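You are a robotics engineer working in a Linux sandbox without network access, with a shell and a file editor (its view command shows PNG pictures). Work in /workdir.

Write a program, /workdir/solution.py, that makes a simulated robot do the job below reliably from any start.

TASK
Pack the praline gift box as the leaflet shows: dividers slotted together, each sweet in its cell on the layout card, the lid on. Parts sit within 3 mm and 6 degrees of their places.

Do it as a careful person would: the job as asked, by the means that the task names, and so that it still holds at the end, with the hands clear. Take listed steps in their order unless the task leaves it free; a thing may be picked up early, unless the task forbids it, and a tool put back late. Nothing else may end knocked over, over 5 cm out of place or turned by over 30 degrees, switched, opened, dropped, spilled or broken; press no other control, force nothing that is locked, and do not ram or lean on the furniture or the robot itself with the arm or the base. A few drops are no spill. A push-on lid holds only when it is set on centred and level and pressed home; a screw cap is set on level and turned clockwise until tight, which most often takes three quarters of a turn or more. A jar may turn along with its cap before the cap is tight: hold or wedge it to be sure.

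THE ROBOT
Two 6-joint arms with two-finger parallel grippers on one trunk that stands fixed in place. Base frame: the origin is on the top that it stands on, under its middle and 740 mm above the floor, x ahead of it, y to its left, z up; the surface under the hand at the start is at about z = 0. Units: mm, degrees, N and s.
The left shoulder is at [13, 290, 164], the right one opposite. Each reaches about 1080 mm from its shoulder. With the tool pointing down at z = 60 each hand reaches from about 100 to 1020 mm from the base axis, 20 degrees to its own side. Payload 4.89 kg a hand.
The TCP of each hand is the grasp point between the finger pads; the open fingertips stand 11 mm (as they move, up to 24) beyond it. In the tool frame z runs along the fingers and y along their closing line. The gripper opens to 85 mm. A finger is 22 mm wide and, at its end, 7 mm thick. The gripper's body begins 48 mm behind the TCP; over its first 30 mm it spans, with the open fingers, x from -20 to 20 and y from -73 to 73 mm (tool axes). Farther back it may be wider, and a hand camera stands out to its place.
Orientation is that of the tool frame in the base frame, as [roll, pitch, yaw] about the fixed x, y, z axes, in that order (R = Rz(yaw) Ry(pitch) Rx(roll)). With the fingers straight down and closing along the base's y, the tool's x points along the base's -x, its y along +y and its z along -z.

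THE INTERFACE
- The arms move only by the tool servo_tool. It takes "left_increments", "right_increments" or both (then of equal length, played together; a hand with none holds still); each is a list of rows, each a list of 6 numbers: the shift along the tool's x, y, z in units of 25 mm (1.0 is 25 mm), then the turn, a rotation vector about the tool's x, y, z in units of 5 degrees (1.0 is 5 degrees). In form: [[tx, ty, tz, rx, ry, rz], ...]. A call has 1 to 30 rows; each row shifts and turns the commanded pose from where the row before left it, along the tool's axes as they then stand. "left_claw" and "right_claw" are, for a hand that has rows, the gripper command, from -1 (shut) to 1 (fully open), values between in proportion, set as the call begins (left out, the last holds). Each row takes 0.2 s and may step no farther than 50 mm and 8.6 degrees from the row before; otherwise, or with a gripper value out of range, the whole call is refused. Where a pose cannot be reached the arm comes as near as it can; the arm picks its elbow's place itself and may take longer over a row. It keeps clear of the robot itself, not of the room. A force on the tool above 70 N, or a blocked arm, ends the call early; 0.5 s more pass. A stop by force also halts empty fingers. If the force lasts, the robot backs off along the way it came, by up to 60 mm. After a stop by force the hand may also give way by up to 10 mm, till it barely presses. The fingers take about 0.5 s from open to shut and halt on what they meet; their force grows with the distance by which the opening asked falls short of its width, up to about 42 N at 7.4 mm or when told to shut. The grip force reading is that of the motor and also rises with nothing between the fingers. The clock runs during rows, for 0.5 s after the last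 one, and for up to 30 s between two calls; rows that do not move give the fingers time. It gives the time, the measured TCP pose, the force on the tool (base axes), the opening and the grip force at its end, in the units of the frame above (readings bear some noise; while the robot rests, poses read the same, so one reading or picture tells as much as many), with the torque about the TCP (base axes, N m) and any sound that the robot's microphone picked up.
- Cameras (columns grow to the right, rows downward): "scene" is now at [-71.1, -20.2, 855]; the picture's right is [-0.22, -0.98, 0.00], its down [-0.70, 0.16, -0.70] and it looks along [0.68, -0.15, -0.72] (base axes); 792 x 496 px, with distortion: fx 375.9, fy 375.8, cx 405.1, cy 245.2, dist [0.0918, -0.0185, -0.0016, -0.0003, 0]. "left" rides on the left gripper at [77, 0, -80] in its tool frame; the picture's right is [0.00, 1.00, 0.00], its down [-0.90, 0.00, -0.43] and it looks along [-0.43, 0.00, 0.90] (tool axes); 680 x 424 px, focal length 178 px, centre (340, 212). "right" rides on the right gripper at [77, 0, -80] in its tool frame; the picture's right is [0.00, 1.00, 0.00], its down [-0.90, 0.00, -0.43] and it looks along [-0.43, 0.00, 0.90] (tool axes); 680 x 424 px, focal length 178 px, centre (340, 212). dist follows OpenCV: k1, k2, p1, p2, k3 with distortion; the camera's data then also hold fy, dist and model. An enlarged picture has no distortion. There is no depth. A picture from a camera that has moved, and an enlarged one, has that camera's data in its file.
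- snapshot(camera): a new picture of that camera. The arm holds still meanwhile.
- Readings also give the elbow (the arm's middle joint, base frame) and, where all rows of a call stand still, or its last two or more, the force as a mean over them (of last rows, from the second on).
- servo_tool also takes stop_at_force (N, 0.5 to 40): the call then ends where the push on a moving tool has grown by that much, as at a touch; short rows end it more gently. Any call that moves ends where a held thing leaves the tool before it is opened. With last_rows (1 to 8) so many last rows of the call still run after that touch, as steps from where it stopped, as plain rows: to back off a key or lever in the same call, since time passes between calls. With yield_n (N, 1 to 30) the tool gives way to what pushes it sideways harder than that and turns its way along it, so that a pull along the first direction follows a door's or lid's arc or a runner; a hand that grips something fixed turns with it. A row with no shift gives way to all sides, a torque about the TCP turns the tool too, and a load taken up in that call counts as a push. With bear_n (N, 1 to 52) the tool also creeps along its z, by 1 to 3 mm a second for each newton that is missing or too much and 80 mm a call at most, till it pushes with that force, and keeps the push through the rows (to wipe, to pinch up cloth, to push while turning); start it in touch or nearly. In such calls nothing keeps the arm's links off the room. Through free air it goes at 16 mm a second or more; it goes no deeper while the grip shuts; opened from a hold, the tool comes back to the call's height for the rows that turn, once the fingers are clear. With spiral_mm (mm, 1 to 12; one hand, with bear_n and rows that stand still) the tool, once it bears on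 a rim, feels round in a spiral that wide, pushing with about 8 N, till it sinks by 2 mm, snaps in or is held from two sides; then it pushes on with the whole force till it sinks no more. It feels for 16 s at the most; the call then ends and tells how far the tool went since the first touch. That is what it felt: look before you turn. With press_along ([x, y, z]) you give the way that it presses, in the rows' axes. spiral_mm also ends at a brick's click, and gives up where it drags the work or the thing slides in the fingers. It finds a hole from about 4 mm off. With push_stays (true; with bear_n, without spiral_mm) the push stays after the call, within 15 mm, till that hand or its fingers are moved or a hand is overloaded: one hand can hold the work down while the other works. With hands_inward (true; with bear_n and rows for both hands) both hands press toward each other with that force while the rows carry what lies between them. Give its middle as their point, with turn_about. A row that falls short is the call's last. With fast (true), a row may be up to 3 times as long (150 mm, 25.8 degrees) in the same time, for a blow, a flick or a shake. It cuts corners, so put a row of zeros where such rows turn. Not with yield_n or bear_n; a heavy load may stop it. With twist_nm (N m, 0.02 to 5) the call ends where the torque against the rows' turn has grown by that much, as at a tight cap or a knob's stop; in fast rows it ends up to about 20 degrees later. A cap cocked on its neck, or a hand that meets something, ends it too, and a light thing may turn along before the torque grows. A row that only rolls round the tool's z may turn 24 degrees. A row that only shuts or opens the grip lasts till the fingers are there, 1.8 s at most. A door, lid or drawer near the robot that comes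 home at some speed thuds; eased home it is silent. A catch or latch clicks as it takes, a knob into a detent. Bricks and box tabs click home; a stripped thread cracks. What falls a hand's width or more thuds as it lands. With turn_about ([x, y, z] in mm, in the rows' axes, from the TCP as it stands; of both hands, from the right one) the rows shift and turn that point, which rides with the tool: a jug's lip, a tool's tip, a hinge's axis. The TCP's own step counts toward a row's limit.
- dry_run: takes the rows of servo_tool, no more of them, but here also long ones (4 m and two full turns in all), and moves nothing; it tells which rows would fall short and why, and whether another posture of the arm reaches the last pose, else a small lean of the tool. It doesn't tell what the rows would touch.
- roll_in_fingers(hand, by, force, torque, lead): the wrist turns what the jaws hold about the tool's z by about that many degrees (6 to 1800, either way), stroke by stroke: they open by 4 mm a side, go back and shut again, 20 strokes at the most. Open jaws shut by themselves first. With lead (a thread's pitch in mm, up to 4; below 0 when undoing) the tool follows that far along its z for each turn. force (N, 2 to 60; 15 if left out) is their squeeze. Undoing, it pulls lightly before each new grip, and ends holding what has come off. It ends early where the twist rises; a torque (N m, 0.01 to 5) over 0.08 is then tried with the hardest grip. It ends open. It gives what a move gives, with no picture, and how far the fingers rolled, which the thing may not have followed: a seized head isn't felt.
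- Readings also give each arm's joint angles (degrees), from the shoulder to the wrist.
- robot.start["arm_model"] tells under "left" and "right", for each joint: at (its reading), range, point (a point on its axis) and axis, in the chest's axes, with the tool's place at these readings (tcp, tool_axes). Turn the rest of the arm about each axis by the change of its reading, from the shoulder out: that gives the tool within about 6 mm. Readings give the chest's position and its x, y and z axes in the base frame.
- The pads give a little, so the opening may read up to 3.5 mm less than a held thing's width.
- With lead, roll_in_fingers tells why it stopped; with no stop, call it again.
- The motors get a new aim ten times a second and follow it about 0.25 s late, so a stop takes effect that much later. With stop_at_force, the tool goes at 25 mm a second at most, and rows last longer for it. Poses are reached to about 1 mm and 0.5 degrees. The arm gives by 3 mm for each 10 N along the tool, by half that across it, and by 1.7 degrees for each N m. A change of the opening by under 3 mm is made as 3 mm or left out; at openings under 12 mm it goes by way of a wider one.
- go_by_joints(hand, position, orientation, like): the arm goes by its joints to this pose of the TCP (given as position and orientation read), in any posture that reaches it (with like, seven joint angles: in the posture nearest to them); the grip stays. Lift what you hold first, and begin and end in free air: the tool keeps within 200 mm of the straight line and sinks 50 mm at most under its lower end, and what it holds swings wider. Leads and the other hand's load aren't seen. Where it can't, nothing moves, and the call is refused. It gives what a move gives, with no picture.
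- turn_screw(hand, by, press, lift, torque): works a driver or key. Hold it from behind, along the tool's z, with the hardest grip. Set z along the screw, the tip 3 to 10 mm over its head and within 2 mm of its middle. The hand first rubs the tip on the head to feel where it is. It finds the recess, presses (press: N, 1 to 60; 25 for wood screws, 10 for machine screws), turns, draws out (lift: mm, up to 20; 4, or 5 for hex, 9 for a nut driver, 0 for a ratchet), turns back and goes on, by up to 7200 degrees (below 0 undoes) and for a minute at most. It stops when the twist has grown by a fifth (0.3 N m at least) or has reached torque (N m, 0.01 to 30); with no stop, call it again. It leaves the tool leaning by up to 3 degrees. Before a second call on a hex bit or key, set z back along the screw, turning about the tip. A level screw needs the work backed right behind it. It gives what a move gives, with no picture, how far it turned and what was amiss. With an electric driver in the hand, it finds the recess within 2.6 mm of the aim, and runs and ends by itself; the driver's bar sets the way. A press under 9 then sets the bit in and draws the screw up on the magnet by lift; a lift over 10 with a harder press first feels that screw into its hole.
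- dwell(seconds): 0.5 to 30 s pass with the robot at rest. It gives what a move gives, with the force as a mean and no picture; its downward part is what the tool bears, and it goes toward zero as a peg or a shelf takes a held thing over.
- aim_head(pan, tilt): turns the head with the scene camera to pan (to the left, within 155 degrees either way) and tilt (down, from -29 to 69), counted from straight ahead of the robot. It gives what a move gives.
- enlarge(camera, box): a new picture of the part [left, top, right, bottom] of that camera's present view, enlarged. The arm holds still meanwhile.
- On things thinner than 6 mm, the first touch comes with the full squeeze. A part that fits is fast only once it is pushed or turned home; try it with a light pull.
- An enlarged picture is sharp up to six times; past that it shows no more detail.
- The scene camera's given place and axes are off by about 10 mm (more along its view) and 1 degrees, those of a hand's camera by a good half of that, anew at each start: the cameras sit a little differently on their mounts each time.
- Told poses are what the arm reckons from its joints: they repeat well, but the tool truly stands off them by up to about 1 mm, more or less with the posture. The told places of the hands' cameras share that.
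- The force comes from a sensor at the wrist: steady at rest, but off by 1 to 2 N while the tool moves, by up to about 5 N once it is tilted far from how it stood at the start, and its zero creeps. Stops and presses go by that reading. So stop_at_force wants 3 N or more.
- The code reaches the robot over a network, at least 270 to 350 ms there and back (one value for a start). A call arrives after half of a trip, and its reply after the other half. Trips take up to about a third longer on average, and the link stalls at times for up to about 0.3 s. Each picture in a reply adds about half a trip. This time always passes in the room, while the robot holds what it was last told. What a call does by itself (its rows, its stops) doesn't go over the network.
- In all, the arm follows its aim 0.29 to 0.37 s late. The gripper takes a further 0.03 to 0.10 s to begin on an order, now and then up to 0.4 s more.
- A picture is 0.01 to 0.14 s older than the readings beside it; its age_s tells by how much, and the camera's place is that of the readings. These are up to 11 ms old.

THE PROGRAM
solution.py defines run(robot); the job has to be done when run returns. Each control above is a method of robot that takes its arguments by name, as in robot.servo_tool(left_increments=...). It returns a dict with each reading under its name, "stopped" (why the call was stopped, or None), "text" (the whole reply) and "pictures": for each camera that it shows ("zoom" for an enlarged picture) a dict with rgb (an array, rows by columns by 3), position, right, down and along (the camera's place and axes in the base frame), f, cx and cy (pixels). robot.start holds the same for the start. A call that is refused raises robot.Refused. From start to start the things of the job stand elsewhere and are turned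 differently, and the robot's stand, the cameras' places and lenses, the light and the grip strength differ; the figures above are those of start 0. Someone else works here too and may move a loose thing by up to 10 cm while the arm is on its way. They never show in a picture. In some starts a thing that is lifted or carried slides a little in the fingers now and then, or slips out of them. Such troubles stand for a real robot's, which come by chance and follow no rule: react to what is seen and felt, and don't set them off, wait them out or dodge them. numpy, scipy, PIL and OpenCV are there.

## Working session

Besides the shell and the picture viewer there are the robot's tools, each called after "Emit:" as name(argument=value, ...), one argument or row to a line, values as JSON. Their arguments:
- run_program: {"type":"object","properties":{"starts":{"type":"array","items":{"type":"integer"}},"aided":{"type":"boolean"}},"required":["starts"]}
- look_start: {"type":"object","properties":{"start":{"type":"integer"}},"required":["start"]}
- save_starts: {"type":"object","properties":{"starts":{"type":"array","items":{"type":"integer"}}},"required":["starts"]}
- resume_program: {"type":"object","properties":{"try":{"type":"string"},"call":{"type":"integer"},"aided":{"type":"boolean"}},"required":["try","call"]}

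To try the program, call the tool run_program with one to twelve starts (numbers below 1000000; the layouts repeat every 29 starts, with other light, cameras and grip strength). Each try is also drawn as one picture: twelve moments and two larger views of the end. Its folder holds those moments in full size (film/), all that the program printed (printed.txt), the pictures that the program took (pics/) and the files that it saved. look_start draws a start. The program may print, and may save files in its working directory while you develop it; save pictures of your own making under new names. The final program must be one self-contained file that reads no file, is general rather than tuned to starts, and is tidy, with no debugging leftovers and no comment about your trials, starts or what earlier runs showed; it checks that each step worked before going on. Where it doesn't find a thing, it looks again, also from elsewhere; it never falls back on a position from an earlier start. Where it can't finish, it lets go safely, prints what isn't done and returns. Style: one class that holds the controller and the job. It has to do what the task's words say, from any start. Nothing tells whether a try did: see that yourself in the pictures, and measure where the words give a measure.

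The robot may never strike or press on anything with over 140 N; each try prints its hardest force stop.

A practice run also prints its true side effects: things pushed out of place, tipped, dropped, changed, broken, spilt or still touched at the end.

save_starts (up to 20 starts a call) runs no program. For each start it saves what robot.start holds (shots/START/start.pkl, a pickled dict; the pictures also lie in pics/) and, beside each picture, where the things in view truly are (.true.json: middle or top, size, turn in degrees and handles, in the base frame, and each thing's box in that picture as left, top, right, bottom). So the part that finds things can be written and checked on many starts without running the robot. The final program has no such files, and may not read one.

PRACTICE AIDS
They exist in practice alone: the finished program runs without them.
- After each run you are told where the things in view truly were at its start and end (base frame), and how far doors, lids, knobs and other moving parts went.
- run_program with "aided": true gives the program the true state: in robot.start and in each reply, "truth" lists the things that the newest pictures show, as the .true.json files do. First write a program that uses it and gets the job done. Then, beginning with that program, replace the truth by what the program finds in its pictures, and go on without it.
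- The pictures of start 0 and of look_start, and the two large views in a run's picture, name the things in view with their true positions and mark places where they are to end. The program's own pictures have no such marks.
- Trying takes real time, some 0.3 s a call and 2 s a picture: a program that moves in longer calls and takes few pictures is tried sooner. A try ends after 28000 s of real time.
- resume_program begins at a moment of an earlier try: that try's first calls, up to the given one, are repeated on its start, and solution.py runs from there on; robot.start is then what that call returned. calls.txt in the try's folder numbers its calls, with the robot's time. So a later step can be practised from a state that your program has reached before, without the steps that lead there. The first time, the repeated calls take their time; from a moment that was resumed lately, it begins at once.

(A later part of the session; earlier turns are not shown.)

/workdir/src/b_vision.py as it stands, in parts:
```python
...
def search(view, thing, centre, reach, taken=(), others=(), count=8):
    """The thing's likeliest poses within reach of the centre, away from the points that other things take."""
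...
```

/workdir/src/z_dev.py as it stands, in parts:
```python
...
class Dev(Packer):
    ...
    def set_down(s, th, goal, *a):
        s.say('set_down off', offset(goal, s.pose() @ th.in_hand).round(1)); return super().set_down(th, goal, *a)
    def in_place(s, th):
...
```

View /workdir/dev/a.png

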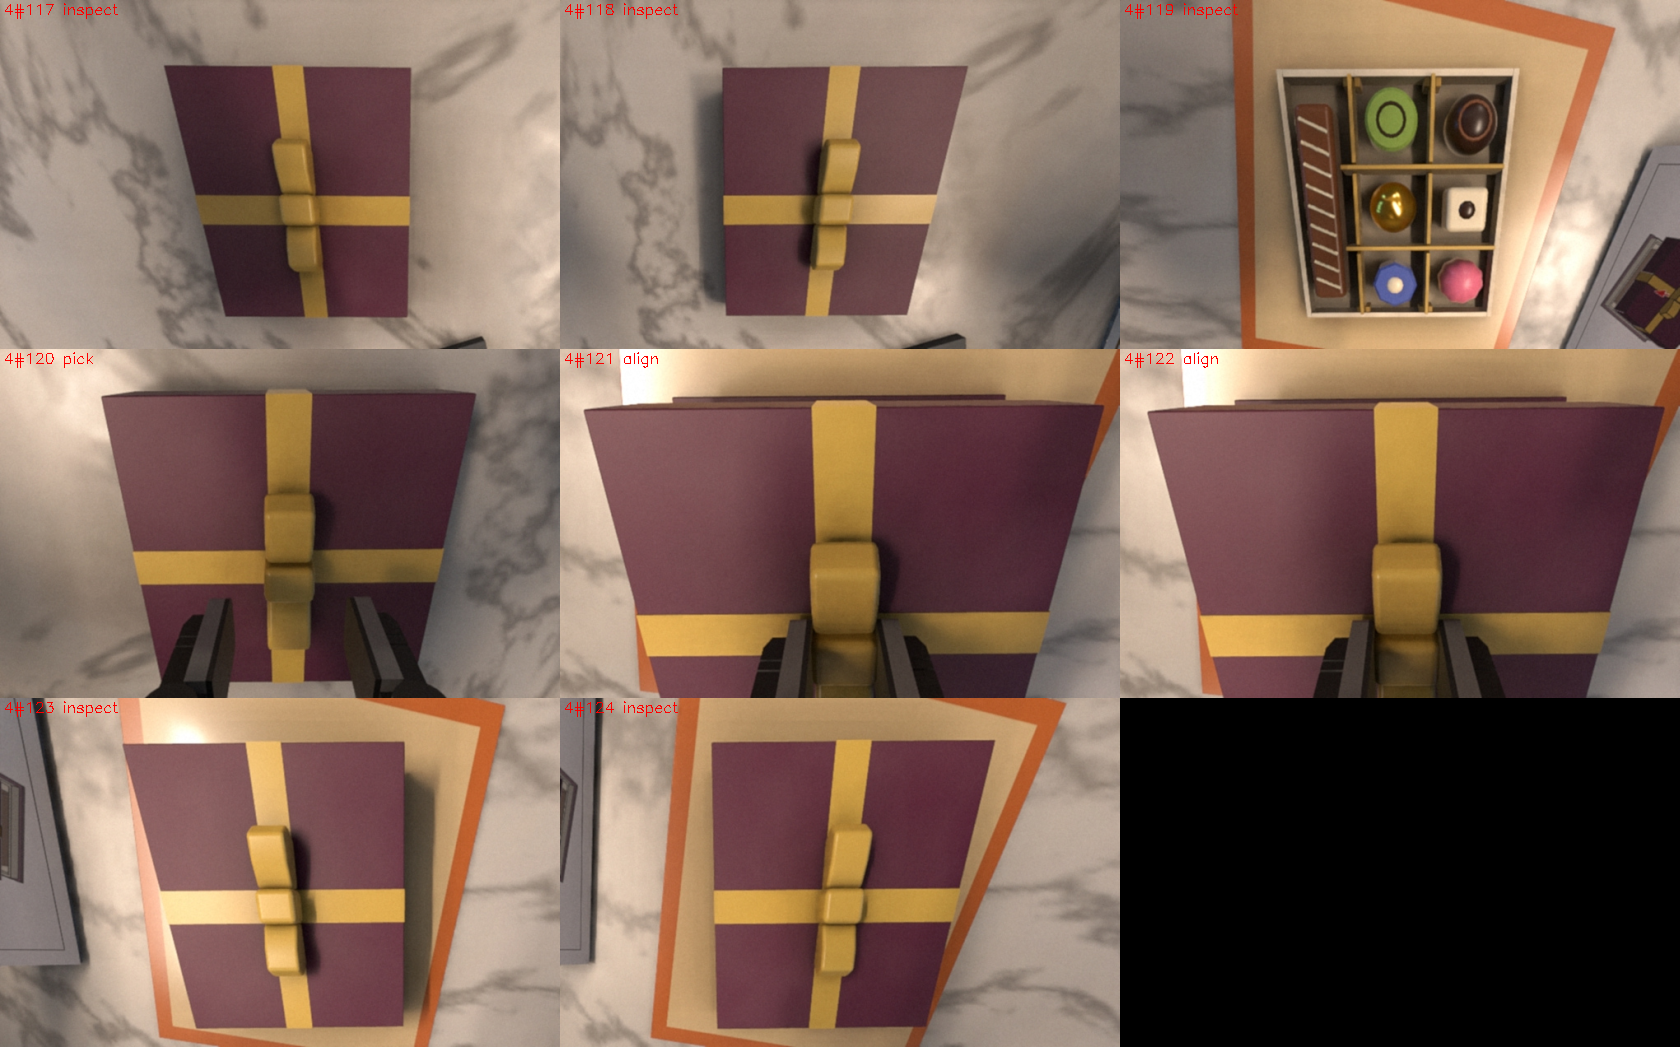

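```bash
cd /workdir && for r in runs/026_start* runs/029_start*; do awk -v r=$r '/===== short/{f=1} /===== dark/{f=0} f&&/set_down off/{o=$0; getline; print r, o, $0}' $r/trace.txt | sed -e 's/runs\///; s/  */ /g; s/\[[0-9]* #[0-9]*\]//g; s/set_down off//; s/\[ /[/; s/ \]/]/'; done
```

```text
026_start0   [-0.2 -0.1 23.2 -0.1 -0.2 -0.2]  lower 26.2 -> 23.4 [0.0, 0.0, 0.8]
026_start0   [-0.2 0.2 23.3 0.2 0.2 0.1]  lower 26.3 -> 23.6 [0.2, -0.7, 0.8]
026_start1   [-0.1 0.1 23.6 -0. -0.2 0.3]  lower 26.6 -> 23.1 [-0.9, -0.3, 0.4]
026_start1   [0.3 -0.2 23.1 0.1 0. -0.]  lower 26.1 -> 22.8 [-0.6, 0.5, 1.1]
026_start2   [0.3 -0.2 22.6 -0.1 -0. 0.1]  lower 25.6 -> 23.4 [-0.2, 0.2, 0.7]
026_start2   [0. -0.1 22.7 -0.4 0.2 -0.3]  lower 25.7 -> 23.3 [-0.1, 0.2, 3.9]
026_start3   [-0.2 -0. 22.6 0.3 0.1 0.]  lower 25.6 -> 23.1 [0.2, 0.7, 0.8]
026_start3   [0.1 -0. 23.1 -0.2 0. -0.2]  lower 26.1 -> 23.2 [0.1, 0.0, 0.6]
026_start4   [-0.1 -0.1 23.4 0. -0.3 0.1]  lower 26.4 -> 24.0 [0.1, 0.3, 0.4]
026_start4   [0.1 0.2 23.1 0.1 0. 0.1]  lower 26.1 -> 23.1 [-0.4, 0.4, 0.5]
026_start5   [0. 0.1 24. 0.2 0.1 0.]  lower 27.0 -> 24.1 [0.5, 0.3, 0.7]
029_start0   [0.6 -0.4 22.9 -0. -0.3 0.1]  lower 25.9 -> 22.4 [0.1, 0.0, 1.5]
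029_start0   [0.3 -0.3 23.3 0.1 0.1 -0.3]  lower 26.3 -> 16.3 [-0.4, -0.2, 1.9]
029_start0   [0.2 -0. 22.9 0.1 0.1 0.2]  lower 25.9 -> 16.0 [-0.2, 0.0, 1.8]
029_start0   [-0.3 0.1 23.2 -0.1 0.1 -0.1]  lower 26.2 -> 16.2 [-0.5, 0.1, 1.2]
029_start0   [0. -0.1 23. -0.1 0.1 -0.1]  lower 26.0 -> 22.1 [0.3, 0.3, 1.6]
029_start1   [-0.2 -0.2 21.9 0.3 -0. 0.]  lower 24.9 -> 9.0 [-0.7, -0.3, 0.0]
029_start1   [0.2 -0.3 23. -0.2 0.1 -0.]  lower 26.0 -> 23.6 [-1.3, -0.2, 4.6]
029_start1   [0.5 -0.6 23.6 -0.4 -0.3 -0.1]  lower 26.6 -> 23.0 [-1.3, -0.5, 0.7]
029_start2   [-0.5 -0.1 23.5 -0.1 0.6 -0.1]  lower 26.5 -> 17.0 [-0.1, 0.9, 0.8]
029_start2   [0.4 0.1 23.1 0.1 0.1 -0.2]  lower 26.1 -> 16.7 [0.6, -0.4, 1.2]
029_start2   [0.3 0.2 23.6 0.1 0.1 -0.2]  lower 26.6 -> 22.9 [0.6, -0.3, 1.2]
029_start2   [0. -0.1 22.9 -0. 0.3 -0.1]  lower 25.9 -> 22.2 [-0.7, 0.6, 5.6]
029_start3   [-0.3 0.4 22.8 0. 0.1 -0.1]  lower 25.8 -> 22.3 [0.6, 0.1, 1.1]
029_start3   [0.1 0.1 23.8 -0.1 -0.1 -0.1]  lower 26.8 -> 24.4 [0.5, 0.7, 1.3]
029_start4   [-0.2 -0.5 23.7 -0.5 0. -0.]  lower 26.7 -> 23.8 [-1.2, 0.1, 4.2]
029_start4   [-0.4 -0.2 22.7 0. 0.2 -0.1]  lower 25.7 -> 21.8 [-0.5, 0.3, 0.3]
029_start5   [-0.4 -0.2 22.8 -0. 0. -0.3]  lower 25.8 -> 16.9 [0.0, 0.5, 2.0]
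029_start5   [0. 0.1 23.2 -0.2 -0.4 0.3]  lower 26.2 -> 23.8 [0.2, 0.9, 2.3]
029_start5   [0.3 -0.3 23.7 -0. 0.1 0.2]  lower 26.7 -> 23.2 [0.6, -0.5, 0.9]
```

```bash
cd /workdir && python3 - <<'EOF'
import glob,re
import numpy as np
for f in sorted(glob.glob('runs/02[5-9]*/trace.txt')):
    cur=''
    for l in open(f):
        if '=====' in l: cur=l.split('=====')[1].strip()
        m=re.search(r'inhand.*err \[(.*?)\](.*)',l)
        if m:
            e=np.array(m.group(1).split(),float)
            if abs(e[:3]).max()>1.3 or 'TILT' in l: print(f[5:15],cur[:6],re.sub(' +',' ',l.strip())[:150])
EOF
```

```text
025_start0 long d [73 #43] inhand 2.0 35.9 0.97 slid [ 1.4 0.1 0. -0. 0. 0. ] err [ 0.5 0.2 0.7 -0.6] -> err [ 1.9 0.1 0.7 -0.6]
025_start0 long d [75 #44] inhand 2.0 35.3 0.92 slid [ 1.1 -0. -0. -0. -0. 0. ] err [ 1.6 0.1 0.9 -0.1] -> err [ 2.8 0.2 0.9 -0.1]
025_start0 long d [77 #45] inhand 2.0 36.0 0.92 slid [1. 0. 0. 0. 0. 0.] err [ 2.9 0.5 0.8 -0.1] -> err [ 3.9 0.5 0.8 -0.1]
025_start0 long d [83 #48] inhand 2.0 35.8 0.96 slid [ 1.2 -0. 0. -0. -0. -0. ] err [ 0.6 -0. 0.2 -0.1] -> err [ 1.8 -0. 0.2 -0.1]
025_start0 long d [86 #49] inhand 2.0 35.5 0.93 slid [ 0.8 0. 0. 0. 0. -0. ] err [ 1.7 0.5 0.6 -0.5] -> err [ 2.6 0.5 0.6 -0.5]
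025_start0 long d [91 #50] inhand 2.0 36.3 0.92 slid [ 0.8 0. 0. 0. -0. 0. ] err [ 2.9 0.5 -0.2 -0.1] -> err [ 3.8 0.5 -0.2 -0.1]
025_start0 long d [96 #51] inhand 2.0 35.8 0.96 slid [-3.9 -0. 0. -0. 0. 0. ] err [ 3.6 0.8 1.2 -0.1] TILT 1 -> err [-0.4 0.8 1.2 -0.1] TILT 1
025_start0 long d [98 #52] inhand 2.0 35.6 0.99 slid [ 1.3 -0. 0. 0. -0. -0. ] err [-0.3 0.4 1.1 -0.1] TILT 1 -> err [ 0.9 0.4 1.1 -0.1] TILT 1
025_start0 long d [101 #53] inhand 2.0 35.5 0.96 slid [ 0.8 -0. -0. 0. 0. -0. ] err [ 1.1 -0.3 0.9 -0.2] TILT 1 -> err [ 1.9 -0.3 0.9 -0.2] TILT 1
025_start0 long d [103 #54] inhand 2.0 35.6 0.93 slid [ 1.1 0. -0. 0. -0. -0. ] err [ 1.8 0.2 0.9 -0.2] TILT 1 -> err [ 2.8 0.1 0.9 -0.2] TILT 1
025_start0 long d [107 #55] inhand 2.0 36.0 0.94 slid [ 1.5 0. 0. -0. 0. -0. ] err [ 3.2 0.7 0.8 -0.2] TILT 1 -> err [ 4.7 0.6 0.8 -0.2] TILT 1
025_start0 long d [109 #56] inhand 2.0 35.8 0.96 slid [-4.6 -0.1 0. 0. -0. 0. ] err [ 4.7 -0.2 0.9 -0.2] TILT 1 -> err [ 0.1 -0.1 1. -0.2] TILT 1
025_start0 long d [111 #57] inhand 2.0 35.5 0.97 slid [ 1.2 0. -0. 0. 0. 0. ] err [-0.2 -0.1 0.9 -0.2] TILT 1 -> err [ 1. -0.1 0.9 -0.2] TILT 1
025_start0 long d [114 #58] inhand 2.0 36.0 0.95 slid [ 1. -0. 0. 0. 0. -0.] err [ 0.7 0.5 1.3 -0.2] TILT 1 -> err [ 1.7 0.6 1.3 -0.2] TILT 1
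025_start0 long d [122 #59] inhand 2.0 35.3 0.93 slid [ 1. 0. -0. -0. 0. 0.] err [3. 0.6 0.8 0.1] -> err [4. 0.6 0.9 0.1]
025_start0 long d [127 #60] inhand 2.0 35.4 0.93 slid [ 0.8 0. 0. 0. 0. -0. ] err [2.7 0.5 0.9 0. ] TILT 1 -> err [3.5 0.5 0.9 0. ] TILT 1
025_start0 long d [130 #61] inhand 2.0 35.9 0.97 slid [-4. -0. 0. 0. -0. -0.] err [ 3.7 -0.2 0.9 -0.1] TILT 1 -> err [-0.3 -0.2 0.9 -0.1] TILT 1
025_start0 long d [134 #62] inhand 2.0 36.4 0.98 slid [ 1.2 0. 0. 0. -0. -0. ] err [-0.2 0.3 1.6 -0. ] TILT 1 -> err [ 1. 0.3 1.6 -0. ] TILT 1
025_start0 long d [136 #63] inhand 2.0 35.4 0.99 slid [ 0.5 -0. 0. -0. -0. -0. ] err [ 1.3 0.8 0.7 -0. ] TILT 1 -> err [ 1.8 0.8 0.7 -0. ] TILT 1
025_start0 long d [141 #64] inhand 2.0 35.8 0.92 slid [ 0.4 0. 0. 0. 0. -0. ] err [ 1.9 0.6 1.9 -0.2] TILT 1 -> err [ 2.3 0.6 1.9 -0.2] TILT 1
025_start0 long d [145 #65] inhand 2.0 35.4 0.93 slid [ 1.3 -0. 0. -0. -0. 0. ] err [2.5 0.8 1.1 0.1] TILT 1 -> err [3.8 0.9 1.1 0.1] TILT 1
025_start0 long d [149 #66] inhand 2.0 35.7 0.86 slid [ 4.1 0. 0. 0. -0. 0. ] err [ 3.6 0.2 1.7 -0.3] TILT 1 -> err [ 7.7 0.1 1.7 -0.3] TILT 1
025_start0 long d [153 #67] inhand 2.0 36.1 0.88 slid [ 0.5 -0. 0. -0. 0. -0. ] err [8. 0.5 1.5 0. ] TILT 1 -> err [8.5 0.5 1.5 0. ] TILT 1
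025_start0 long d [157 #68] inhand 2.0 36.0 0.83 slid [ 3.5 -0. 0. -0. -0. -0. ] err [7.8 0.4 2.5 0.1] TILT 2 -> err [11.3 0.4 2.5 0.1] TILT 2
025_start0 long d [161 #69] inhand 2.0 36.1 0.84 slid [ 0.1 -0. 0. 0. 0. -0. ] err [12. 1. 1.9 -0.1] TILT 2 -> err [12. 1. 1.9 -0.1] TILT 2
025_start1 long d [75 #44] inhand 1.9 28.0 0.77 slid [ 3.8 -0.4 0. -0. -0. -0. ] err [-0.2 -0. -0. 0.3] -> err [ 3.6 0.4 -0. 0.3]
025_start1 long d [129 #57] inhand 1.9 28.0 0.76 slid [ 5.7 -0.5 0. 0. -0. -0. ] err [ 1.3 0.3 5.6 -0.2] TILT 8 -> err [ 7. 0.7 5.6 -0.2] TILT 8
025_start1 long d [137 #58] inhand 1.9 27.9 0.70 slid [ 0.6 0. 0. 0. -0. 0. ] err [6.5 1. 5.4 0.3] TILT 8 -> err [7.1 1. 5.4 0.3] TILT 8
025_start1 long d [141 #59] inhand 1.9 28.0 0.77 slid [-6. -0. 0. 0. 0. -0.] err [ 7.6 0.9 5.6 -0.1] TILT 8 -> err [ 1.6 1. 5.6 -0.1] TILT 8
025_start1 long d [145 #60] inhand 1.9 28.2 0.79 slid [-0.1 0.1 0. -0. 0. -0. ] err [ 2. 0.9 5.1 -0.3] TILT 8 -> err [ 1.9 0.8 5.1 -0.3] TILT 8
025_start1 long d [149 #61] inhand 1.9 28.1 0.77 slid [-6.2 -0.1 -0. -0. -0. 0. ] err [1.7 0.8 5.8 0.2] TILT 8 -> err [-4.5 0.9 5.8 0.2] TILT 8
025_start1 long d [151 #62] inhand 1.9 28.3 0.80 slid [-1.6 0. 0. 0. -0. 0. ] err [-4.6 1.2 5.7 0.3] TILT 8 -> err [-6.2 1.2 5.7 0.3] TILT 8
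025_start1 long d [153 #63] inhand 1.9 28.3 0.81 slid [-2.4 0. 0. 0. -0. -0. ] err [-6.3 1. 5.8 0.2] TILT 8 -> err [-8.7 0.9 5.8 0.2] TILT 8
025_start1 long d [157 #64] inhand 1.9 27.9 0.82 slid [-0.3 -0. 0. 0. 0. 0. ] err [-8.8 0.2 5.5 -0.3] TILT 8 -> err [-9.1 0.3 5.5 -0.3] TILT 8
025_start1 long d [161 #65] inhand 1.9 28.4 0.82 slid [-0.1 -0. -0. -0. -0. -0. ] err [-9.3 1.1 5.7 -0.3] TILT 8 -> err [-9.4 1.1 5.7 -0.3] TILT 8
025_start1 long d [165 #66] inhand 1.9 27.9 0.81 slid [ 0.4 0. 0. 0. -0. -0. ] err [-9.5 0.4 5.3 0.4] TILT 8 -> err [-9.1 0.4 5.3 0.4] TILT 8
025_start1 long d [167 #67] inhand 1.9 28.3 0.80 slid [-1.3 0. 0. -0. -0. 0. ] err [-9. 0.4 5.1 0.4] TILT 8 -> err [-10.3 0.4 5.1 0.4] TILT 8
025_start1 long d [169 #68] inhand 1.9 28.1 0.84 slid [-0.1 -0. 0. -0. -0. -0. ] err [-10.1 0.4 5. 0.4] TILT 8 -> err [-10.2 0.4 5. 0.4] TILT 8
025_start1 long d [200 #75] inhand 1.9 27.5 0.73 slid [ 5.3 -0.3 0. -0. 0. 0. ] err [ 0.3 0.2 -3.7 0.4] TILT 5 -> err [ 5.6 0.6 -3.7 0.4] TILT 5
025_start1 long d [205 #76] inhand 1.9 28.0 0.68 slid [ 4.8 0. 0. -0. 0. -0. ] err [ 5.5 1.1 -3.8 0.4] TILT 4 -> err [10.2 1.1 -3.8 0.4] TILT 4
025_start1 long d [207 #77] inhand 1.9 27.2 0.64 slid [ 4.2 -0. -0. -0. 0. 0. ] err [ 9.9 1.2 -3.7 0.4] TILT 4 -> err [14.2 1.3 -3.7 0.4] TILT 4
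025_start1 long d [210 #78] inhand 1.9 27.5 0.63 slid [ 0.6 0. -0. 0. 0. -0. ] err [14.2 0.7 -3.5 0.3] TILT 4 -> err [14.8 0.7 -3.5 0.3] TILT 4
025_start1 long d [213 #79] inhand 1.9 27.9 0.65 slid [ 1. -0.1 0. -0. -0. -0. ] err [14.7 1. -3.5 0.3] TILT 4 -> err [15.7 1.1 -3.5 0.3] TILT 4
025_start1 short  [272 #95] inhand 1.9 27.4 0.92 slid [ 0.5 -0.4 0. 0. -0. -0. ] err [0.6 0.1 2.7 0.2] TILT 2 -> err [1.1 0.5 2.7 0.2] TILT 2
025_start1 short  [276 #96] inhand 1.9 27.7 0.90 slid [-5.4 -0. 0. 0. 0. -0. ] err [1.2 0.4 3.2 0.2] TILT 2 -> err [-4.2 0.5 3.2 0.2] TILT 2
025_start1 short  [278 #97] inhand 1.9 27.6 0.92 slid [ 3.6 0.1 -0. -0. 0. 0. ] err [-4.6 0.7 2.9 0.2] TILT 2 -> err [-1. 0.7 2.9 0.2] TILT 2
025_start1 short  [280 #98] inhand 1.9 27.3 0.93 slid [ 4.2 -0. 0. 0. -0. 0. ] err [-0.4 0.7 2.9 0.2] TILT 3 -> err [3.8 0.7 2.9 0.2] TILT 3
025_start1 short  [284 #99] inhand 1.9 27.7 0.92 slid [-4.8 -0. 0. 0. -0. -0. ] err [3.4 0.3 2.7 0.2] TILT 2 -> err [-1.4 0.2 2.7 0.2] TILT 2
025_start1 short  [288 #100] inhand 1.9 27.9 0.92 slid [-2.3 0. 0. -0. 0. 0. ] err [-1.6 0.5 3.3 0.3] TILT 2 -> err [-3.9 0.4 3.3 0.3] TILT 2
025_start1 short  [292 #101] inhand 1.9 27.8 0.92 slid [ 4.8 -0. 0. -0. 0. 0. ] err [-3.8 0. 3.6 0.2] TILT 3 -> err [1. 0.1 3.6 0.2] TILT 3
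025_start1 short  [294 #102] inhand 1.9 27.2 0.88 slid [-0. 0. 0. -0. 0. 0.] err [1.1 0.1 2.5 0.2] TILT 2 -> err [1.1 0.1 2.5 0.2] TILT 2
025_start1 short  [298 #103] inhand 1.9 27.4 0.92 slid [-3.4 -0. -0. -0. 0. 0. ] err [ 1.5 -0. 3.1 0.2] TILT 3 -> err [-1.9 0. 3.1 0.2] TILT 3
025_start1 short  [304 #104] inhand 1.9 27.5 0.92 slid [-0.2 0. 0. 0. 0. 0. ] err [-2.3 -0. 2.8 0.4] TILT 2 -> err [-2.4 -0.1 2.8 0.4] TILT 2
025_start1 short  [308 #105] inhand 1.9 27.3 0.94 slid [-2. -0. -0. -0. -0. -0.] err [-2.6 -0.2 2.2 0.4] TILT 2 -> err [-4.6 -0.2 2.2 0.4] TILT 2
025_start1 short  [314 #106] inhand 1.9 27.3 0.94 slid [5.6 0. 0. 0. 0. 0. ] err [-4.8 0.5 3. 0.3] TILT 2 -> err [0.8 0.5 3. 0.3] TILT 2
025_start1 short  [324 #107] inhand 1.9 27.4 0.91 slid [ 0. -0. -0. -0. -0. -0.] err [ 1.2 -0. 3. 0.3] TILT 2 -> err [ 1.2 -0. 3. 0.3] TILT 2
025_start1 short  [328 #108] inhand 1.9 27.4 0.90 slid [-0.1 0. 0. -0. 0. 0. ] err [ 0.9 -0.1 2.5 0.3] TILT 2 -> err [ 0.8 -0.2 2.5 0.3] TILT 2
025_start1 short  [352 #113] inhand 1.9 27.4 0.96 slid [ 0. -0.4 -0. 0. -0. -0. ] err [ 0.5 -0.5 0.4 -0.1] TILT 1 -> err [ 0.6 -0. 0.4 -0.1] TILT 1
025_start1 short  [356 #114] inhand 1.9 27.9 0.93 slid [-0. -0. 0. 0. -0. 0.] err [1. 0.3 0.5 0.4] TILT 1 -> err [0.9 0.3 0.5 0.4] TILT 1
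025_start1 dark p [383 #120] inhand 25.6 3.9 0.76 slid [-1.8 -0.3 2.1 -0. 0. -0. ] err [-0.2 1. 0.5 0. ] -> err [ 0.4 -0.7 -1.6 0. ]
025_start1 dark p [386 #121] inhand 25.6 3.7 0.72 slid [ 0.2 0. 0. -0. -0. 0. ] err [ 0.6 -0.6 -0.6 0. ] TILT 1 -> err [ 0.5 -0.4 -0.6 0. ] TILT 1
025_start2 long d [80 #47] inhand 1.9 21.2 0.51 slid [ 5.7 1.3 0. -0. 0. 0. ] err [ 0.5 -0.4 2.3 0.3] TILT 1 -> err [ 6.2 -1.7 2.3 0.3] TILT 1
025_start2 long d [86 #48] inhand 1.9 21.1 0.49 slid [ 4. 0. 0. -0. 0. 0.] err [ 6.6 -2. 2.6 -0.2] -> err [10.6 -2.1 2.6 -0.2]
025_start2 long d [89 #49] inhand 1.9 21.1 0.53 slid [ 3.4 -0. 0. -0. 0. 0. ] err [10. -2. 2.8 -0.3] -> err [13.4 -2. 2.8 -0.3]
025_start2 long d [91 #50] inhand 1.9 20.9 0.45 slid [-2.3 0.1 0. 0. -0. 0. ] err [13.4 -2.2 2.6 -0.3] -> err [11.1 -2.2 2.6 -0.3]
025_start2 long d [93 #51] inhand 1.9 21.0 0.49 slid [ 0.3 -0. 0. -0. 0. -0. ] err [11.4 -2.3 2.6 -0.3] -> err [11.7 -2.3 2.6 -0.3]
025_start2 long d [99 #52] inhand 1.9 21.0 0.50 slid [ 3.6 -0.1 0. 0. 0. -0. ] err [11.5 -1.7 2.2 0.5] -> err [15.1 -1.6 2.2 0.5]
025_start2 long d [101 #53] inhand 1.9 20.8 0.41 slid [11.6 0. 0. -0. 0. -0. ] err [15.1 -1.5 2.3 0.5] -> err [15.1 -1.5 2.3 0.5]
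025_start2 long d [105 #54] inhand 1.9 21.2 0.49 slid [-0.3 0. 0. -0. -0. 0. ] err [15.6 -1.4 2.3 0.4] -> err [15.3 -1.4 2.3 0.4]
025_start2 long d [109 #55] inhand 1.9 20.5 0.50 slid [-0.2 0. -0. -0. -0. 0. ] err [15.2 -1.8 3.3 -0.2] TILT 1 -> err [15. -1.8 3.3 -0.2] TILT 1
025_start2 long d [113 #56] inhand 1.9 21.4 0.49 slid [ 0.4 -0. 0. -0. 0. -0. ] err [14.7 -1.9 3.3 -0.3] TILT 1 -> err [15.1 -1.8 3.3 -0.3] TILT 1
025_start2 long d [117 #57] inhand 1.9 21.0 0.46 slid [ 0.4 -0. 0. -0. 0. -0. ] err [15.5 -2.3 4.8 0.6] TILT 3 -> err [15.9 -2.3 4.8 0.6] TILT 3
025_start2 long d [121 #58] inhand 1.9 20.9 0.44 slid [ 2.6 -0.1 -0. 0. -0. -0. ] err [15.4 -2. 4.7 -0.3] TILT 2 -> err [15.4 -2. 4.7 -0.3] TILT 2
025_start2 long d [188 #62] inhand 1.9 21.3 0.66 slid [-4.6 0.1 0. -0. -0. 0. ] err [ 3. -1.3 -4.7 0.5] -> err [-1.7 -1.5 -4.7 0.5]
025_start2 long d [192 #63] inhand 1.9 21.0 0.54 slid [4.9 1.9 0. 0. 0. 0. ] err [-1.6 -0.5 -4.9 -0.3] -> err [ 3.3 -2.4 -4.9 -0.3]
025_start2 long d [195 #64] inhand 1.9 21.3 0.51 slid [ 5.7 -0.2 0. 0. 0. 0. ] err [ 3.5 -2.6 -4. -0.3] -> err [ 9.2 -2.5 -4. -0.3]
025_start2 long d [197 #65] inhand 1.9 21.1 0.45 slid [-1.3 0.2 0. 0. 0. -0. ] err [ 9.3 -2.7 -4.3 -0.3] -> err [ 9.3 -2.7 -4.3 -0.3]
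025_start2 long d [201 #66] inhand 1.9 21.2 0.49 slid [ 3.9 -0. 0. 0. 0. -0. ] err [10. -2.7 -3.5 0.6] TILT 1 -> err [13.9 -2.6 -3.5 0.6] TILT 1
025_start2 long d [204 #67] inhand 1.9 21.2 0.43 slid [-1.7 0.1 0. -0. 0. 0. ] err [13.8 -2.1 -4.1 0.6] TILT 1 -> err [13.8 -2.1 -4.1 0.6] TILT 1
025_start2 long d [207 #68] inhand 1.9 21.3 0.47 slid [ 3.7 0.1 0. 0. -0. 0. ] err [12.7 -1.9 -3.2 0.5] TILT 1 -> err [16.4 -1.9 -3.2 0.5] TILT 1
025_start2 long d [210 #69] inhand 1.9 21.3 0.42 slid [ 2.9 0.1 -0. -0. -0. -0. ] err [16.8 -2.6 -2.9 0.5] TILT 1 -> err [16.8 -2.6 -2.9 0.5] TILT 1
025_start2 long d [213 #70] inhand 1.9 21.1 0.45 slid [ 2.9 -0.1 0. -0. 0. 0. ] err [16.8 -2.6 -3.6 0.5] TILT 1 -> err [16.8 -2.6 -3.6 0.5] TILT 1
025_start2 long d [217 #71] inhand 1.9 21.0 0.52 slid [ 0.2 -0. -0. -0. -0. -0. ] err [16.9 -2.2 -2.8 0. ] TILT 1 -> err [17.1 -2.2 -2.8 0. ] TILT 1
025_start2 long d [221 #72] inhand 1.9 20.6 0.48 slid [ 0.1 -0.1 0. 0. -0. -0. ] err [17.1 -2.8 -2.9 0.5] TILT 2 -> err [17.2 -2.7 -2.9 0.5] TILT 2
025_start2 long d [225 #73] inhand 1.9 21.0 0.41 slid [-2.8 0.1 0. -0. -0. -0. ] err [17.7 -2.1 -2.8 0. ] TILT 2 -> err [17.7 -2.1 -2.8 0. ] TILT 2
025_start2 long d [228 #74] inhand 1.9 21.6 0.41 slid [ 3. 0.1 0. -0. 0. -0. ] err [17.5 -2.7 -3. 0.6] TILT 2 -> err [17.5 -2.7 -3. 0.6] TILT 2
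025_start2 long d [232 #75] inhand 1.9 21.5 0.42 slid [ 2.7 -0. 0. 0. 0. 0. ] err [17. -2.6 -1.8 0.5] TILT 2 -> err [17. -2.6 -1.8 0.5] TILT 2
025_start3 long d [103 #55] inhand 2.0 35.2 0.95 slid [-5.7 -0. 0. -0. -0. -0. ] err [ 0.3 -0.4 -0.1 -0.1] -> err [ 6. -0.4 -0.1 -0.1]
025_start3 long d [105 #56] inhand 2.0 35.0 0.91 slid [-2.4 0. 0. 0. -0. -0. ] err [ 5.2 -0.1 -0.2 -0. ] -> err [ 7.6 -0.1 -0.2 -0. ]
025_start3 long d [142 #72] inhand 2.0 34.0 0.92 slid [ 4.3 -0.2 -0. 0. 0. 0. ] err [-0.2 0.1 8.7 0.2] TILT 7 -> err [-4.5 -0.1 8.7 0.2] TILT 7
025_start3 long d [145 #73] inhand 2.0 34.5 0.84 slid [ 5.6 0. 0. -0. -0. -0. ] err [-4.8 -0.8 8.6 0.1] TILT 7 -> err [-10.4 -0.8 8.6 0.1] TILT 7
025_start3 long d [149 #74] inhand 2.0 34.9 0.80 slid [ 4.3 0. -0. -0. 0. -0. ] err [-10.4 -0.8 8.2 0.1] TILT 7 -> err [-14.7 -0.8 8.2 0.1] TILT 7
025_start3 long d [155 #75] inhand 2.0 34.5 0.77 slid [ 4.3 0. 0. 0. -0. -0. ] err [-14.3 -0.3 8.8 0.1] TILT 7 -> err [-18.6 -0.3 8.8 0.1] TILT 7
025_start3 long d [157 #76] inhand 2.0 34.9 0.72 slid [ 3.5 -0. -0. -0. 0. 0. ] err [-18.7 0.1 8.9 0.1] TILT 7 -> err [-22.2 0.1 8.9 0.1] TILT 7
025_start3 long d [160 #77] inhand 2.0 35.0 0.65 slid [ 6. -0. 0. 0. 0. 0.] err [-22.6 -0.3 8.6 0.2] TILT 7 -> err [-28.6 -0.3 8.6 0.2] TILT 7
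025_start3 long d [162 #78] inhand 2.0 34.6 0.61 slid [ 5.6 0. -0. -0. 0. -0. ] err [-27.9 -1. 9. 0.2] TILT 7 -> err [-33.5 -1. 9. 0.2] TILT 7
025_start3 long d [165 #79] inhand 2.0 34.3 0.59 slid [ 5.7 -0. 0. -0. -0. 0. ] err [-33.8 -0. 8.1 0.1] TILT 7 -> err [-39.5 -0.1 8.1 0.1] TILT 7
025_start3 long d [171 #80] inhand 2.0 34.7 0.59 slid [0.1 0. 0. 0. 0. 0. ] err [-39.4 -0.7 8.8 -0. ] TILT 8 -> err [-39.5 -0.7 8.8 -0. ] TILT 8
025_start3 long d [176 #81] inhand 2.0 34.8 0.60 slid [-0.2 -0. 0. 0. 0. -0. ] err [-40. -1. 8.5 0.2] TILT 7 -> err [-39.8 -1. 8.5 0.2] TILT 7
025_start3 long d [180 #82] inhand 2.0 34.6 0.54 slid [ 5.1 0. 0. 0. 0. -0. ] err [-39.5 -0.4 8.9 0.2] TILT 8 -> err [ -5. -41.8 23.9 0.2]
025_start3 long d [182 #83] inhand 2.0 34.7 0.50 slid [ 1.7 -0. 0. 0. -0. -0. ] err [ -0.2 -41.9 24. 0.2] -> err [ -1.8 -41.9 24. 0.2]
025_start3 long d [184 #84] inhand 2.0 34.8 0.49 slid [ 4.6 0. 0. -0. 0. -0. ] err [ -0.4 -41.9 23.9 0.2] -> err [ -5. -41.9 23.9 0.2]
025_start3 long d [186 #85] inhand 2.0 34.5 0.48 slid [ 3.6 -0. 0. 0. -0. 0. ] err [ 0.2 -42. 23.6 0.2] -> err [ -3.4 -42.1 23.6 0.2]
025_start3 long d [188 #86] inhand 2.0 34.2 0.47 slid [ 4.1 0. 0. -0. 0. -0. ] err [ 0.2 -42.2 23.7 0.2] -> err [ -3.9 -42.2 23.7 0.2]
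025_start3 long d [190 #87] inhand 2.0 34.9 0.45 slid [ 8.4 0. 0. 0. -0. 0. ] err [ -0. -42. 23.9 0.2] -> err [ -0. -42. 23.9 0.2]
025_start3 long d [194 #88] inhand 2.0 34.8 0.47 slid [ 5.8 0. 0. -0. -0. -0. ] err [ -0.4 -42.3 23.5 0.2] -> err [ -6.2 -42.3 23.5 0.2]
025_start3 long d [197 #89] inhand 2.0 34.8 0.45 slid [6.7 0. 0. 0. 0. 0. ] err [ -0.1 -41.5 23.9 -0.1] -> err [ -0.1 -41.5 23.9 -0.1]
025_start3 long d [201 #90] inhand 2.0 35.4 0.46 slid [ 8.9 0. -0. 0. -0. 0. ] err [ -0.1 -42.3 24.6 0.4] -> err [ -9. -42.4 24.6 0.4]
025_start3 long d [204 #91] inhand 2.0 34.9 0.41 slid [ 4.1 -0. -0. -0. 0. -0. ] err [ -0.1 -41.9 23.9 -0.1] -> err [ -0.1 -41.9 23.9 -0.1]
025_start6 long d [68 #39] inhand 2.0 39.0 1.00 slid [-0.6 0.1 0. -0. 0. 0. ] err [ 1.5 -1.3 2.1 -0.4] -> err [ 0.9 -1.4 2.1 -0.4]
025_start6 long d [86 #43] inhand 2.0 38.8 0.98 slid [-0.4 0.1 0. 0. 0. 0. ] err [ 1. -0.5 2. 0.3] -> err [ 0.6 -0.7 2. 0.3]
025_start6 short  [105 #48] inhand 2.0 38.5 0.70 slid [ 5. -0.1 0. -0. 0. 0. ] err [-1.1 -0.9 1.7 0.4] -> err [ 3.9 -0.7 1.7 0.4]
025_start6 short  [113 #49] inhand 2.0 38.2 0.92 slid [-5.9 0.2 -0. -0. -0. 0. ] err [ 3.6 -0.4 1.1 -0.3] -> err [-2.4 -0.6 1.1 -0.3]
025_start6 short  [118 #50] inhand 2.0 38.1 0.75 slid [ 4.9 -0.1 0. 0. 0. 0. ] err [-1.7 -0.8 1.2 -0.2] -> err [ 3.1 -0.8 1.2 -0.2]
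025_start6 short  [122 #51] inhand 2.0 38.1 0.92 slid [-4.9 0. -0. 0. -0. -0. ] err [ 2.7 -0.6 1.7 -0.4] -> err [-2.1 -0.6 1.7 -0.4]
025_start6 short  [125 #52] inhand 2.0 38.6 0.75 slid [ 4.6 -0.1 -0. 0. -0. -0. ] err [-2.3 -1. 0.9 0.5] -> err [ 2.3 -0.9 0.9 0.5]
025_start6 short  [128 #53] inhand 2.0 38.5 0.50 slid [ 5.1 -0. -0. -0. -0. 0. ] err [ 2. -0.5 1.4 0.5] -> err [ 7.1 -0.5 1.4 0.5]
025_start6 short  [130 #54] inhand 2.0 38.2 0.40 slid [ 4.5 0.1 -0. -0. 0. -0. ] err [ 7.4 -0.9 1.7 0.5] -> err [ 7.4 -0.9 1.7 0.5]
025_start6 short  [134 #55] inhand 2.0 38.4 0.40 slid [ 4.4 0.1 0. 0. -0. 0. ] err [ 7.2 -0.9 1.3 0.5] -> err [ 7.2 -0.9 1.3 0.5]
025_start6 short  [138 #56] inhand 2.0 38.4 0.40 slid [ 4.1 0. 0. -0. -0. -0. ] err [ 7.7 -0.6 1.4 0.5] -> err [ 7.7 -0.6 1.4 0.5]
025_start6 short  [141 #57] inhand 2.0 38.6 0.41 slid [ 4.6 0.1 0. -0. 0. -0. ] err [ 7.8 -0.3 2. -0.5] -> err [ 7.8 -0.3 2. -0.5]
025_start6 short  [145 #58] inhand 2.0 38.0 0.86 slid [-8.7 0.1 0. 0. -0. -0. ] err [ 7.6 -0.5 1.7 -0.5] -> err [-1.1 -0.6 1.7 -0.5]
025_start6 short  [151 #59] inhand 2.0 38.5 0.70 slid [ 5. -0.1 -0. 0. 0. -0. ] err [-1.2 -1. 1.1 0.4] -> err [ 3.8 -0.8 1.1 0.4]
025_start6 short  [154 #60] inhand 2.0 38.6 0.92 slid [-6.1 0.1 -0. -0. 0. 0. ] err [ 4.2 -0.1 1.9 0.4] -> err [-1.9 -0.3 1.8 0.4]
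025_start6 short  [156 #61] inhand 2.0 39.1 0.92 slid [ 0. -0. -0. -0. 0. 0.] err [-1.7 -0.9 1.8 0.4] -> err [-1.7 -0.9 1.8 0.4]
025_start6 short  [174 #66] inhand 2.0 38.0 0.93 slid [-0.9 0.1 0. -0. -0. -0. ] err [-0.7 -0.8 1.3 0.1] -> err [-1.6 -0.9 1.4 0.1]
025_start6 short  [176 #67] inhand 2.0 38.5 0.96 slid [ 1.2 0.1 0. -0. 0. -0. ] err [-2.5 -0.7 1.9 -0.4] -> err [-1.3 -0.8 1.7 -0.4]
025_start6 short  [179 #68] inhand 2.0 38.3 0.91 slid [-0. -0. 0. -0. -0. -0.] err [-0.6 -1. 1.5 0.3] -> err [-0.7 -0.9 1.5 0.3]
025_start6 dark p [195 #72] inhand 25.1 2.8 0.87 slid [-1.4 0. 2.2 -0. -0. -0. ] err [ 0.5 -0.5 2.7 0. ] -> err [ 0.1 -1.9 0.5 0. ]
025_start6 dark p [197 #73] inhand 25.1 3.4 0.92 slid [ 0.4 0.1 -0.4 -0. -0. -0. ] err [-0.3 -1.9 0.3 -0. ] -> err [-0.1 -1.6 0.7 -0. ]
025_start6 white  [213 #77] inhand 21.4 6.7 0.83 slid [-3.6 0.2 6.1 0. 0. -0. ] err [ 0.9 -1.2 3.8 -0.4] -> err [ 1. -4.7 -2.3 -0.4]
025_start6 white  [216 #78] inhand 21.4 7.0 0.86 slid [-0.4 0. 0.9 0. 0. 0. ] err [ 1. -4.9 -2.5 -0.4] -> err [ 1. -5.3 -3.5 -0.4]
026_start0 long d [72 #44] inhand 2.0 35.9 1.00 slid [ 0. 0. 0. 0. 0. -0.] err [ 1. 0.8 -0.6 -0.2] TILT 1 -> err [ 1. 0.7 -0.6 -0.2] TILT 1
026_start0 long d [94 #51] inhand 2.0 35.6 0.76 slid [ 0. 0.1 0. 0. -0. 0. ] err [-0.1 0.1 -1.6 0.2] -> err [-0.1 0. -1.6 0.2]
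026_start0 long d [97 #52] inhand 2.0 36.0 0.76 slid [ 0. -0. 0. 0. 0. -0.] err [-0.1 0.2 -1.4 -0. ] -> err [-0.1 0.2 -1.4 -0. ]
026_start0 short  [139 #65] inhand 2.0 35.4 0.23 slid [-0. 0.1 0. 0. -0. 0. ] err [ 0.9 -0.2 -1.3 -0.2] TILT 1 -> err [ 0.9 -0.2 -1.3 -0.2] TILT 1
026_start0 short  [142 #66] inhand 2.0 35.3 0.78 slid [-0. 0.1 0. 0. 0. 0. ] err [ 0.1 -0.2 -1.1 0.1] TILT 1 -> err [ 0.1 -0.2 -1.1 0.1] TILT 1
026_start3 long d [109 #53] inhand 2.0 34.9 1.00 slid [-0. 0. 0. -0. 0. 0.] err [ 0. -0.2 1.5 0.3] -> err [ 0. -0.1 1.5 0.3]
026_start3 short  [152 #67] inhand 2.0 34.2 0.94 slid [ 0. -0. 0. -0. -0. 0.] err [-0.5 0.3 0.3 0. ] TILT 1 -> err [-0.5 0.3 0.3 0. ] TILT 1
026_start4 short  [129 #63] inhand 2.0 37.8 0.96 slid [ 0. -0.1 -0. 0. 0. -0. ] err [-0.6 0.8 -2.2 0.1] -> err [-0.6 0.9 -2.2 0.1]
026_start4 short  [133 #64] inhand 2.0 37.4 0.50 slid [ 0. -0.1 0. 0. 0. 0. ] err [-1.1 0.9 -1.7 0.1] -> err [-1.1 1. -1.7 0.1]
029_start0 long d [79 #46] inhand 2.0 35.5 0.76 slid [-0. -0. -0. -0. -0. -0.] err [ 0.8 0.5 -0.2 -0.1] TILT 1
029_start0 foiled [298 #107] inhand 26.5 1.4 0.64 slid [ 0. 0. 0. 0. -0. -0.] err [ 0.9 -0.3 -0.4 -0. ] TILT 1
029_start0 marzip [346 #119] inhand 19.5 2.1 0.77 slid [-0. 0.2 0. 0. -0. -0. ] err [-0.2 0.4 -0.2 -0.3] TILT 1
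029_start1 short  [126 #61] inhand 1.9 27.9 0.50 slid [-0. -0. 0. -0. -0. -0.] err [ 1.2 0.1 -1.4 0.4]
029_start1 dark p [202 #84] inhand 25.9 1.1 0.62 slid [-0. 0. -0. -0. 0. -0.] err [ 0.5 0.6 -1.5 -0. ]
029_start1 pistac [275 #104] inhand 26.8 0.7 0.86 slid [ 0. -0. 0. -0. 0. -0.] err [ 0.6 0.6 -0.3 0. ] TILT 1
029_start3 long d [96 #51] inhand 2.0 34.9 0.32 slid [ 0. -0.3 -0. -0. 0. -0. ] err [-0.7 -0.7 1.7 -0.1]
029_start3 long d [99 #52] inhand 2.0 34.6 0.46 slid [-0. -0.3 0. 0. -0. 0. ] err [-0.5 -0.8 1.9 0.4]
029_start3 long d [105 #53] inhand 2.0 35.0 0.78 slid [-0. 0. 0. -0. -0. -0.] err [-1. -0.4 1.9 0.2]
029_start3 short  [132 #61] inhand 2.0 34.3 0.67 slid [ 0. 0. -0. -0. 0. 0.] err [0.2 0.4 1.7 0.1]
029_start3 white  [206 #81] inhand 22.7 0.6 0.32 slid [ 0. -0.3 -0. -0. 0. -0. ] err [-1.1 -0.3 2. 0.5]
029_start3 foiled [270 #100] inhand 26.9 0.9 0.74 slid [ 0. -0. -0. -0. -0. -0.] err [ 0.3 -1.3 1.1 -0. ] TILT 1
029_start3 bluebe [292 #106] inhand 26.3 1.4 0.81 slid [ 0. -0.2 0. 0. 0. -0. ] err [-0.2 -0. 1.2 0.3] TILT 1
029_start3 marzip [345 #133] inhand 19.6 1.4 0.85 slid [ 0. -0.2 -0. -0. -0. 0. ] err [-0.7 0. 1.4 0.4]
029_start3 lid [369 #140] inhand 19.9 41.0 0.73 slid [-0.2 0. -0.5 -0.6 -0.4 0. ] err [-0.3 -0.8 2.1 0. ]
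029_start3 lid [375 #141] inhand 19.9 40.4 0.73 slid [ 0. -0. 0. 0. 0. 0.] err [-0.4 -0.4 2.1 0.2] TILT 1
029_start4 short  [121 #61] inhand 2.0 37.5 0.75 slid [ 0. -0. 0. -0. 0. -0.] err [-0. 0.7 -1.4 0.1] TILT 1
029_start4 dark p [169 #74] inhand 26.0 2.3 0.70 slid [-0. 0.1 0. -0. -0. -0. ] err [-0.5 0. -0.7 0. ] TILT 1
029_start4 dark p [172 #75] inhand 26.0 1.8 0.71 slid [ 0. -0. 0. 0. -0. 0.] err [-0.5 -0.3 -0.7 0. ] TILT 1
029_start4 raspbe [217 #87] inhand 26.9 0.5 0.75 slid [-0. 0.3 0. 0. 0. 0. ] err [-0.3 -0.2 -1.7 -0. ] TILT 1
029_start4 foiled [269 #101] inhand 26.3 1.5 0.75 slid [-0. -0. -0. 0. 0. -0.] err [-0.3 0.4 -1.5 -0. ]
029_start4 marzip [314 #114] inhand 19.6 1.5 0.86 slid [ 0. 0.1 0. 0. -0. -0. ] err [-1.6 -0.2 0.2 0.1]
029_start4 lid [340 #122] inhand 19.9 43.6 0.68 slid [ 0. -0. 0. 0. 0. -0.] err [-0.9 -0.8 -0.1 0.1] TILT 1
029_start5 short  [135 #71] inhand 2.1 34.5 0.51 slid [ 0. -0. 0. 0. 0. 0.] err [-0.5 -0.1 0.2 0. ] TILT 1
029_start5 white  [203 #91] inhand 22.8 0.8 0.60 slid [ 0. 0. -0. -0. -0. -0.] err [ 1.2 -0.1 -0. 0. ] TILT 1
```

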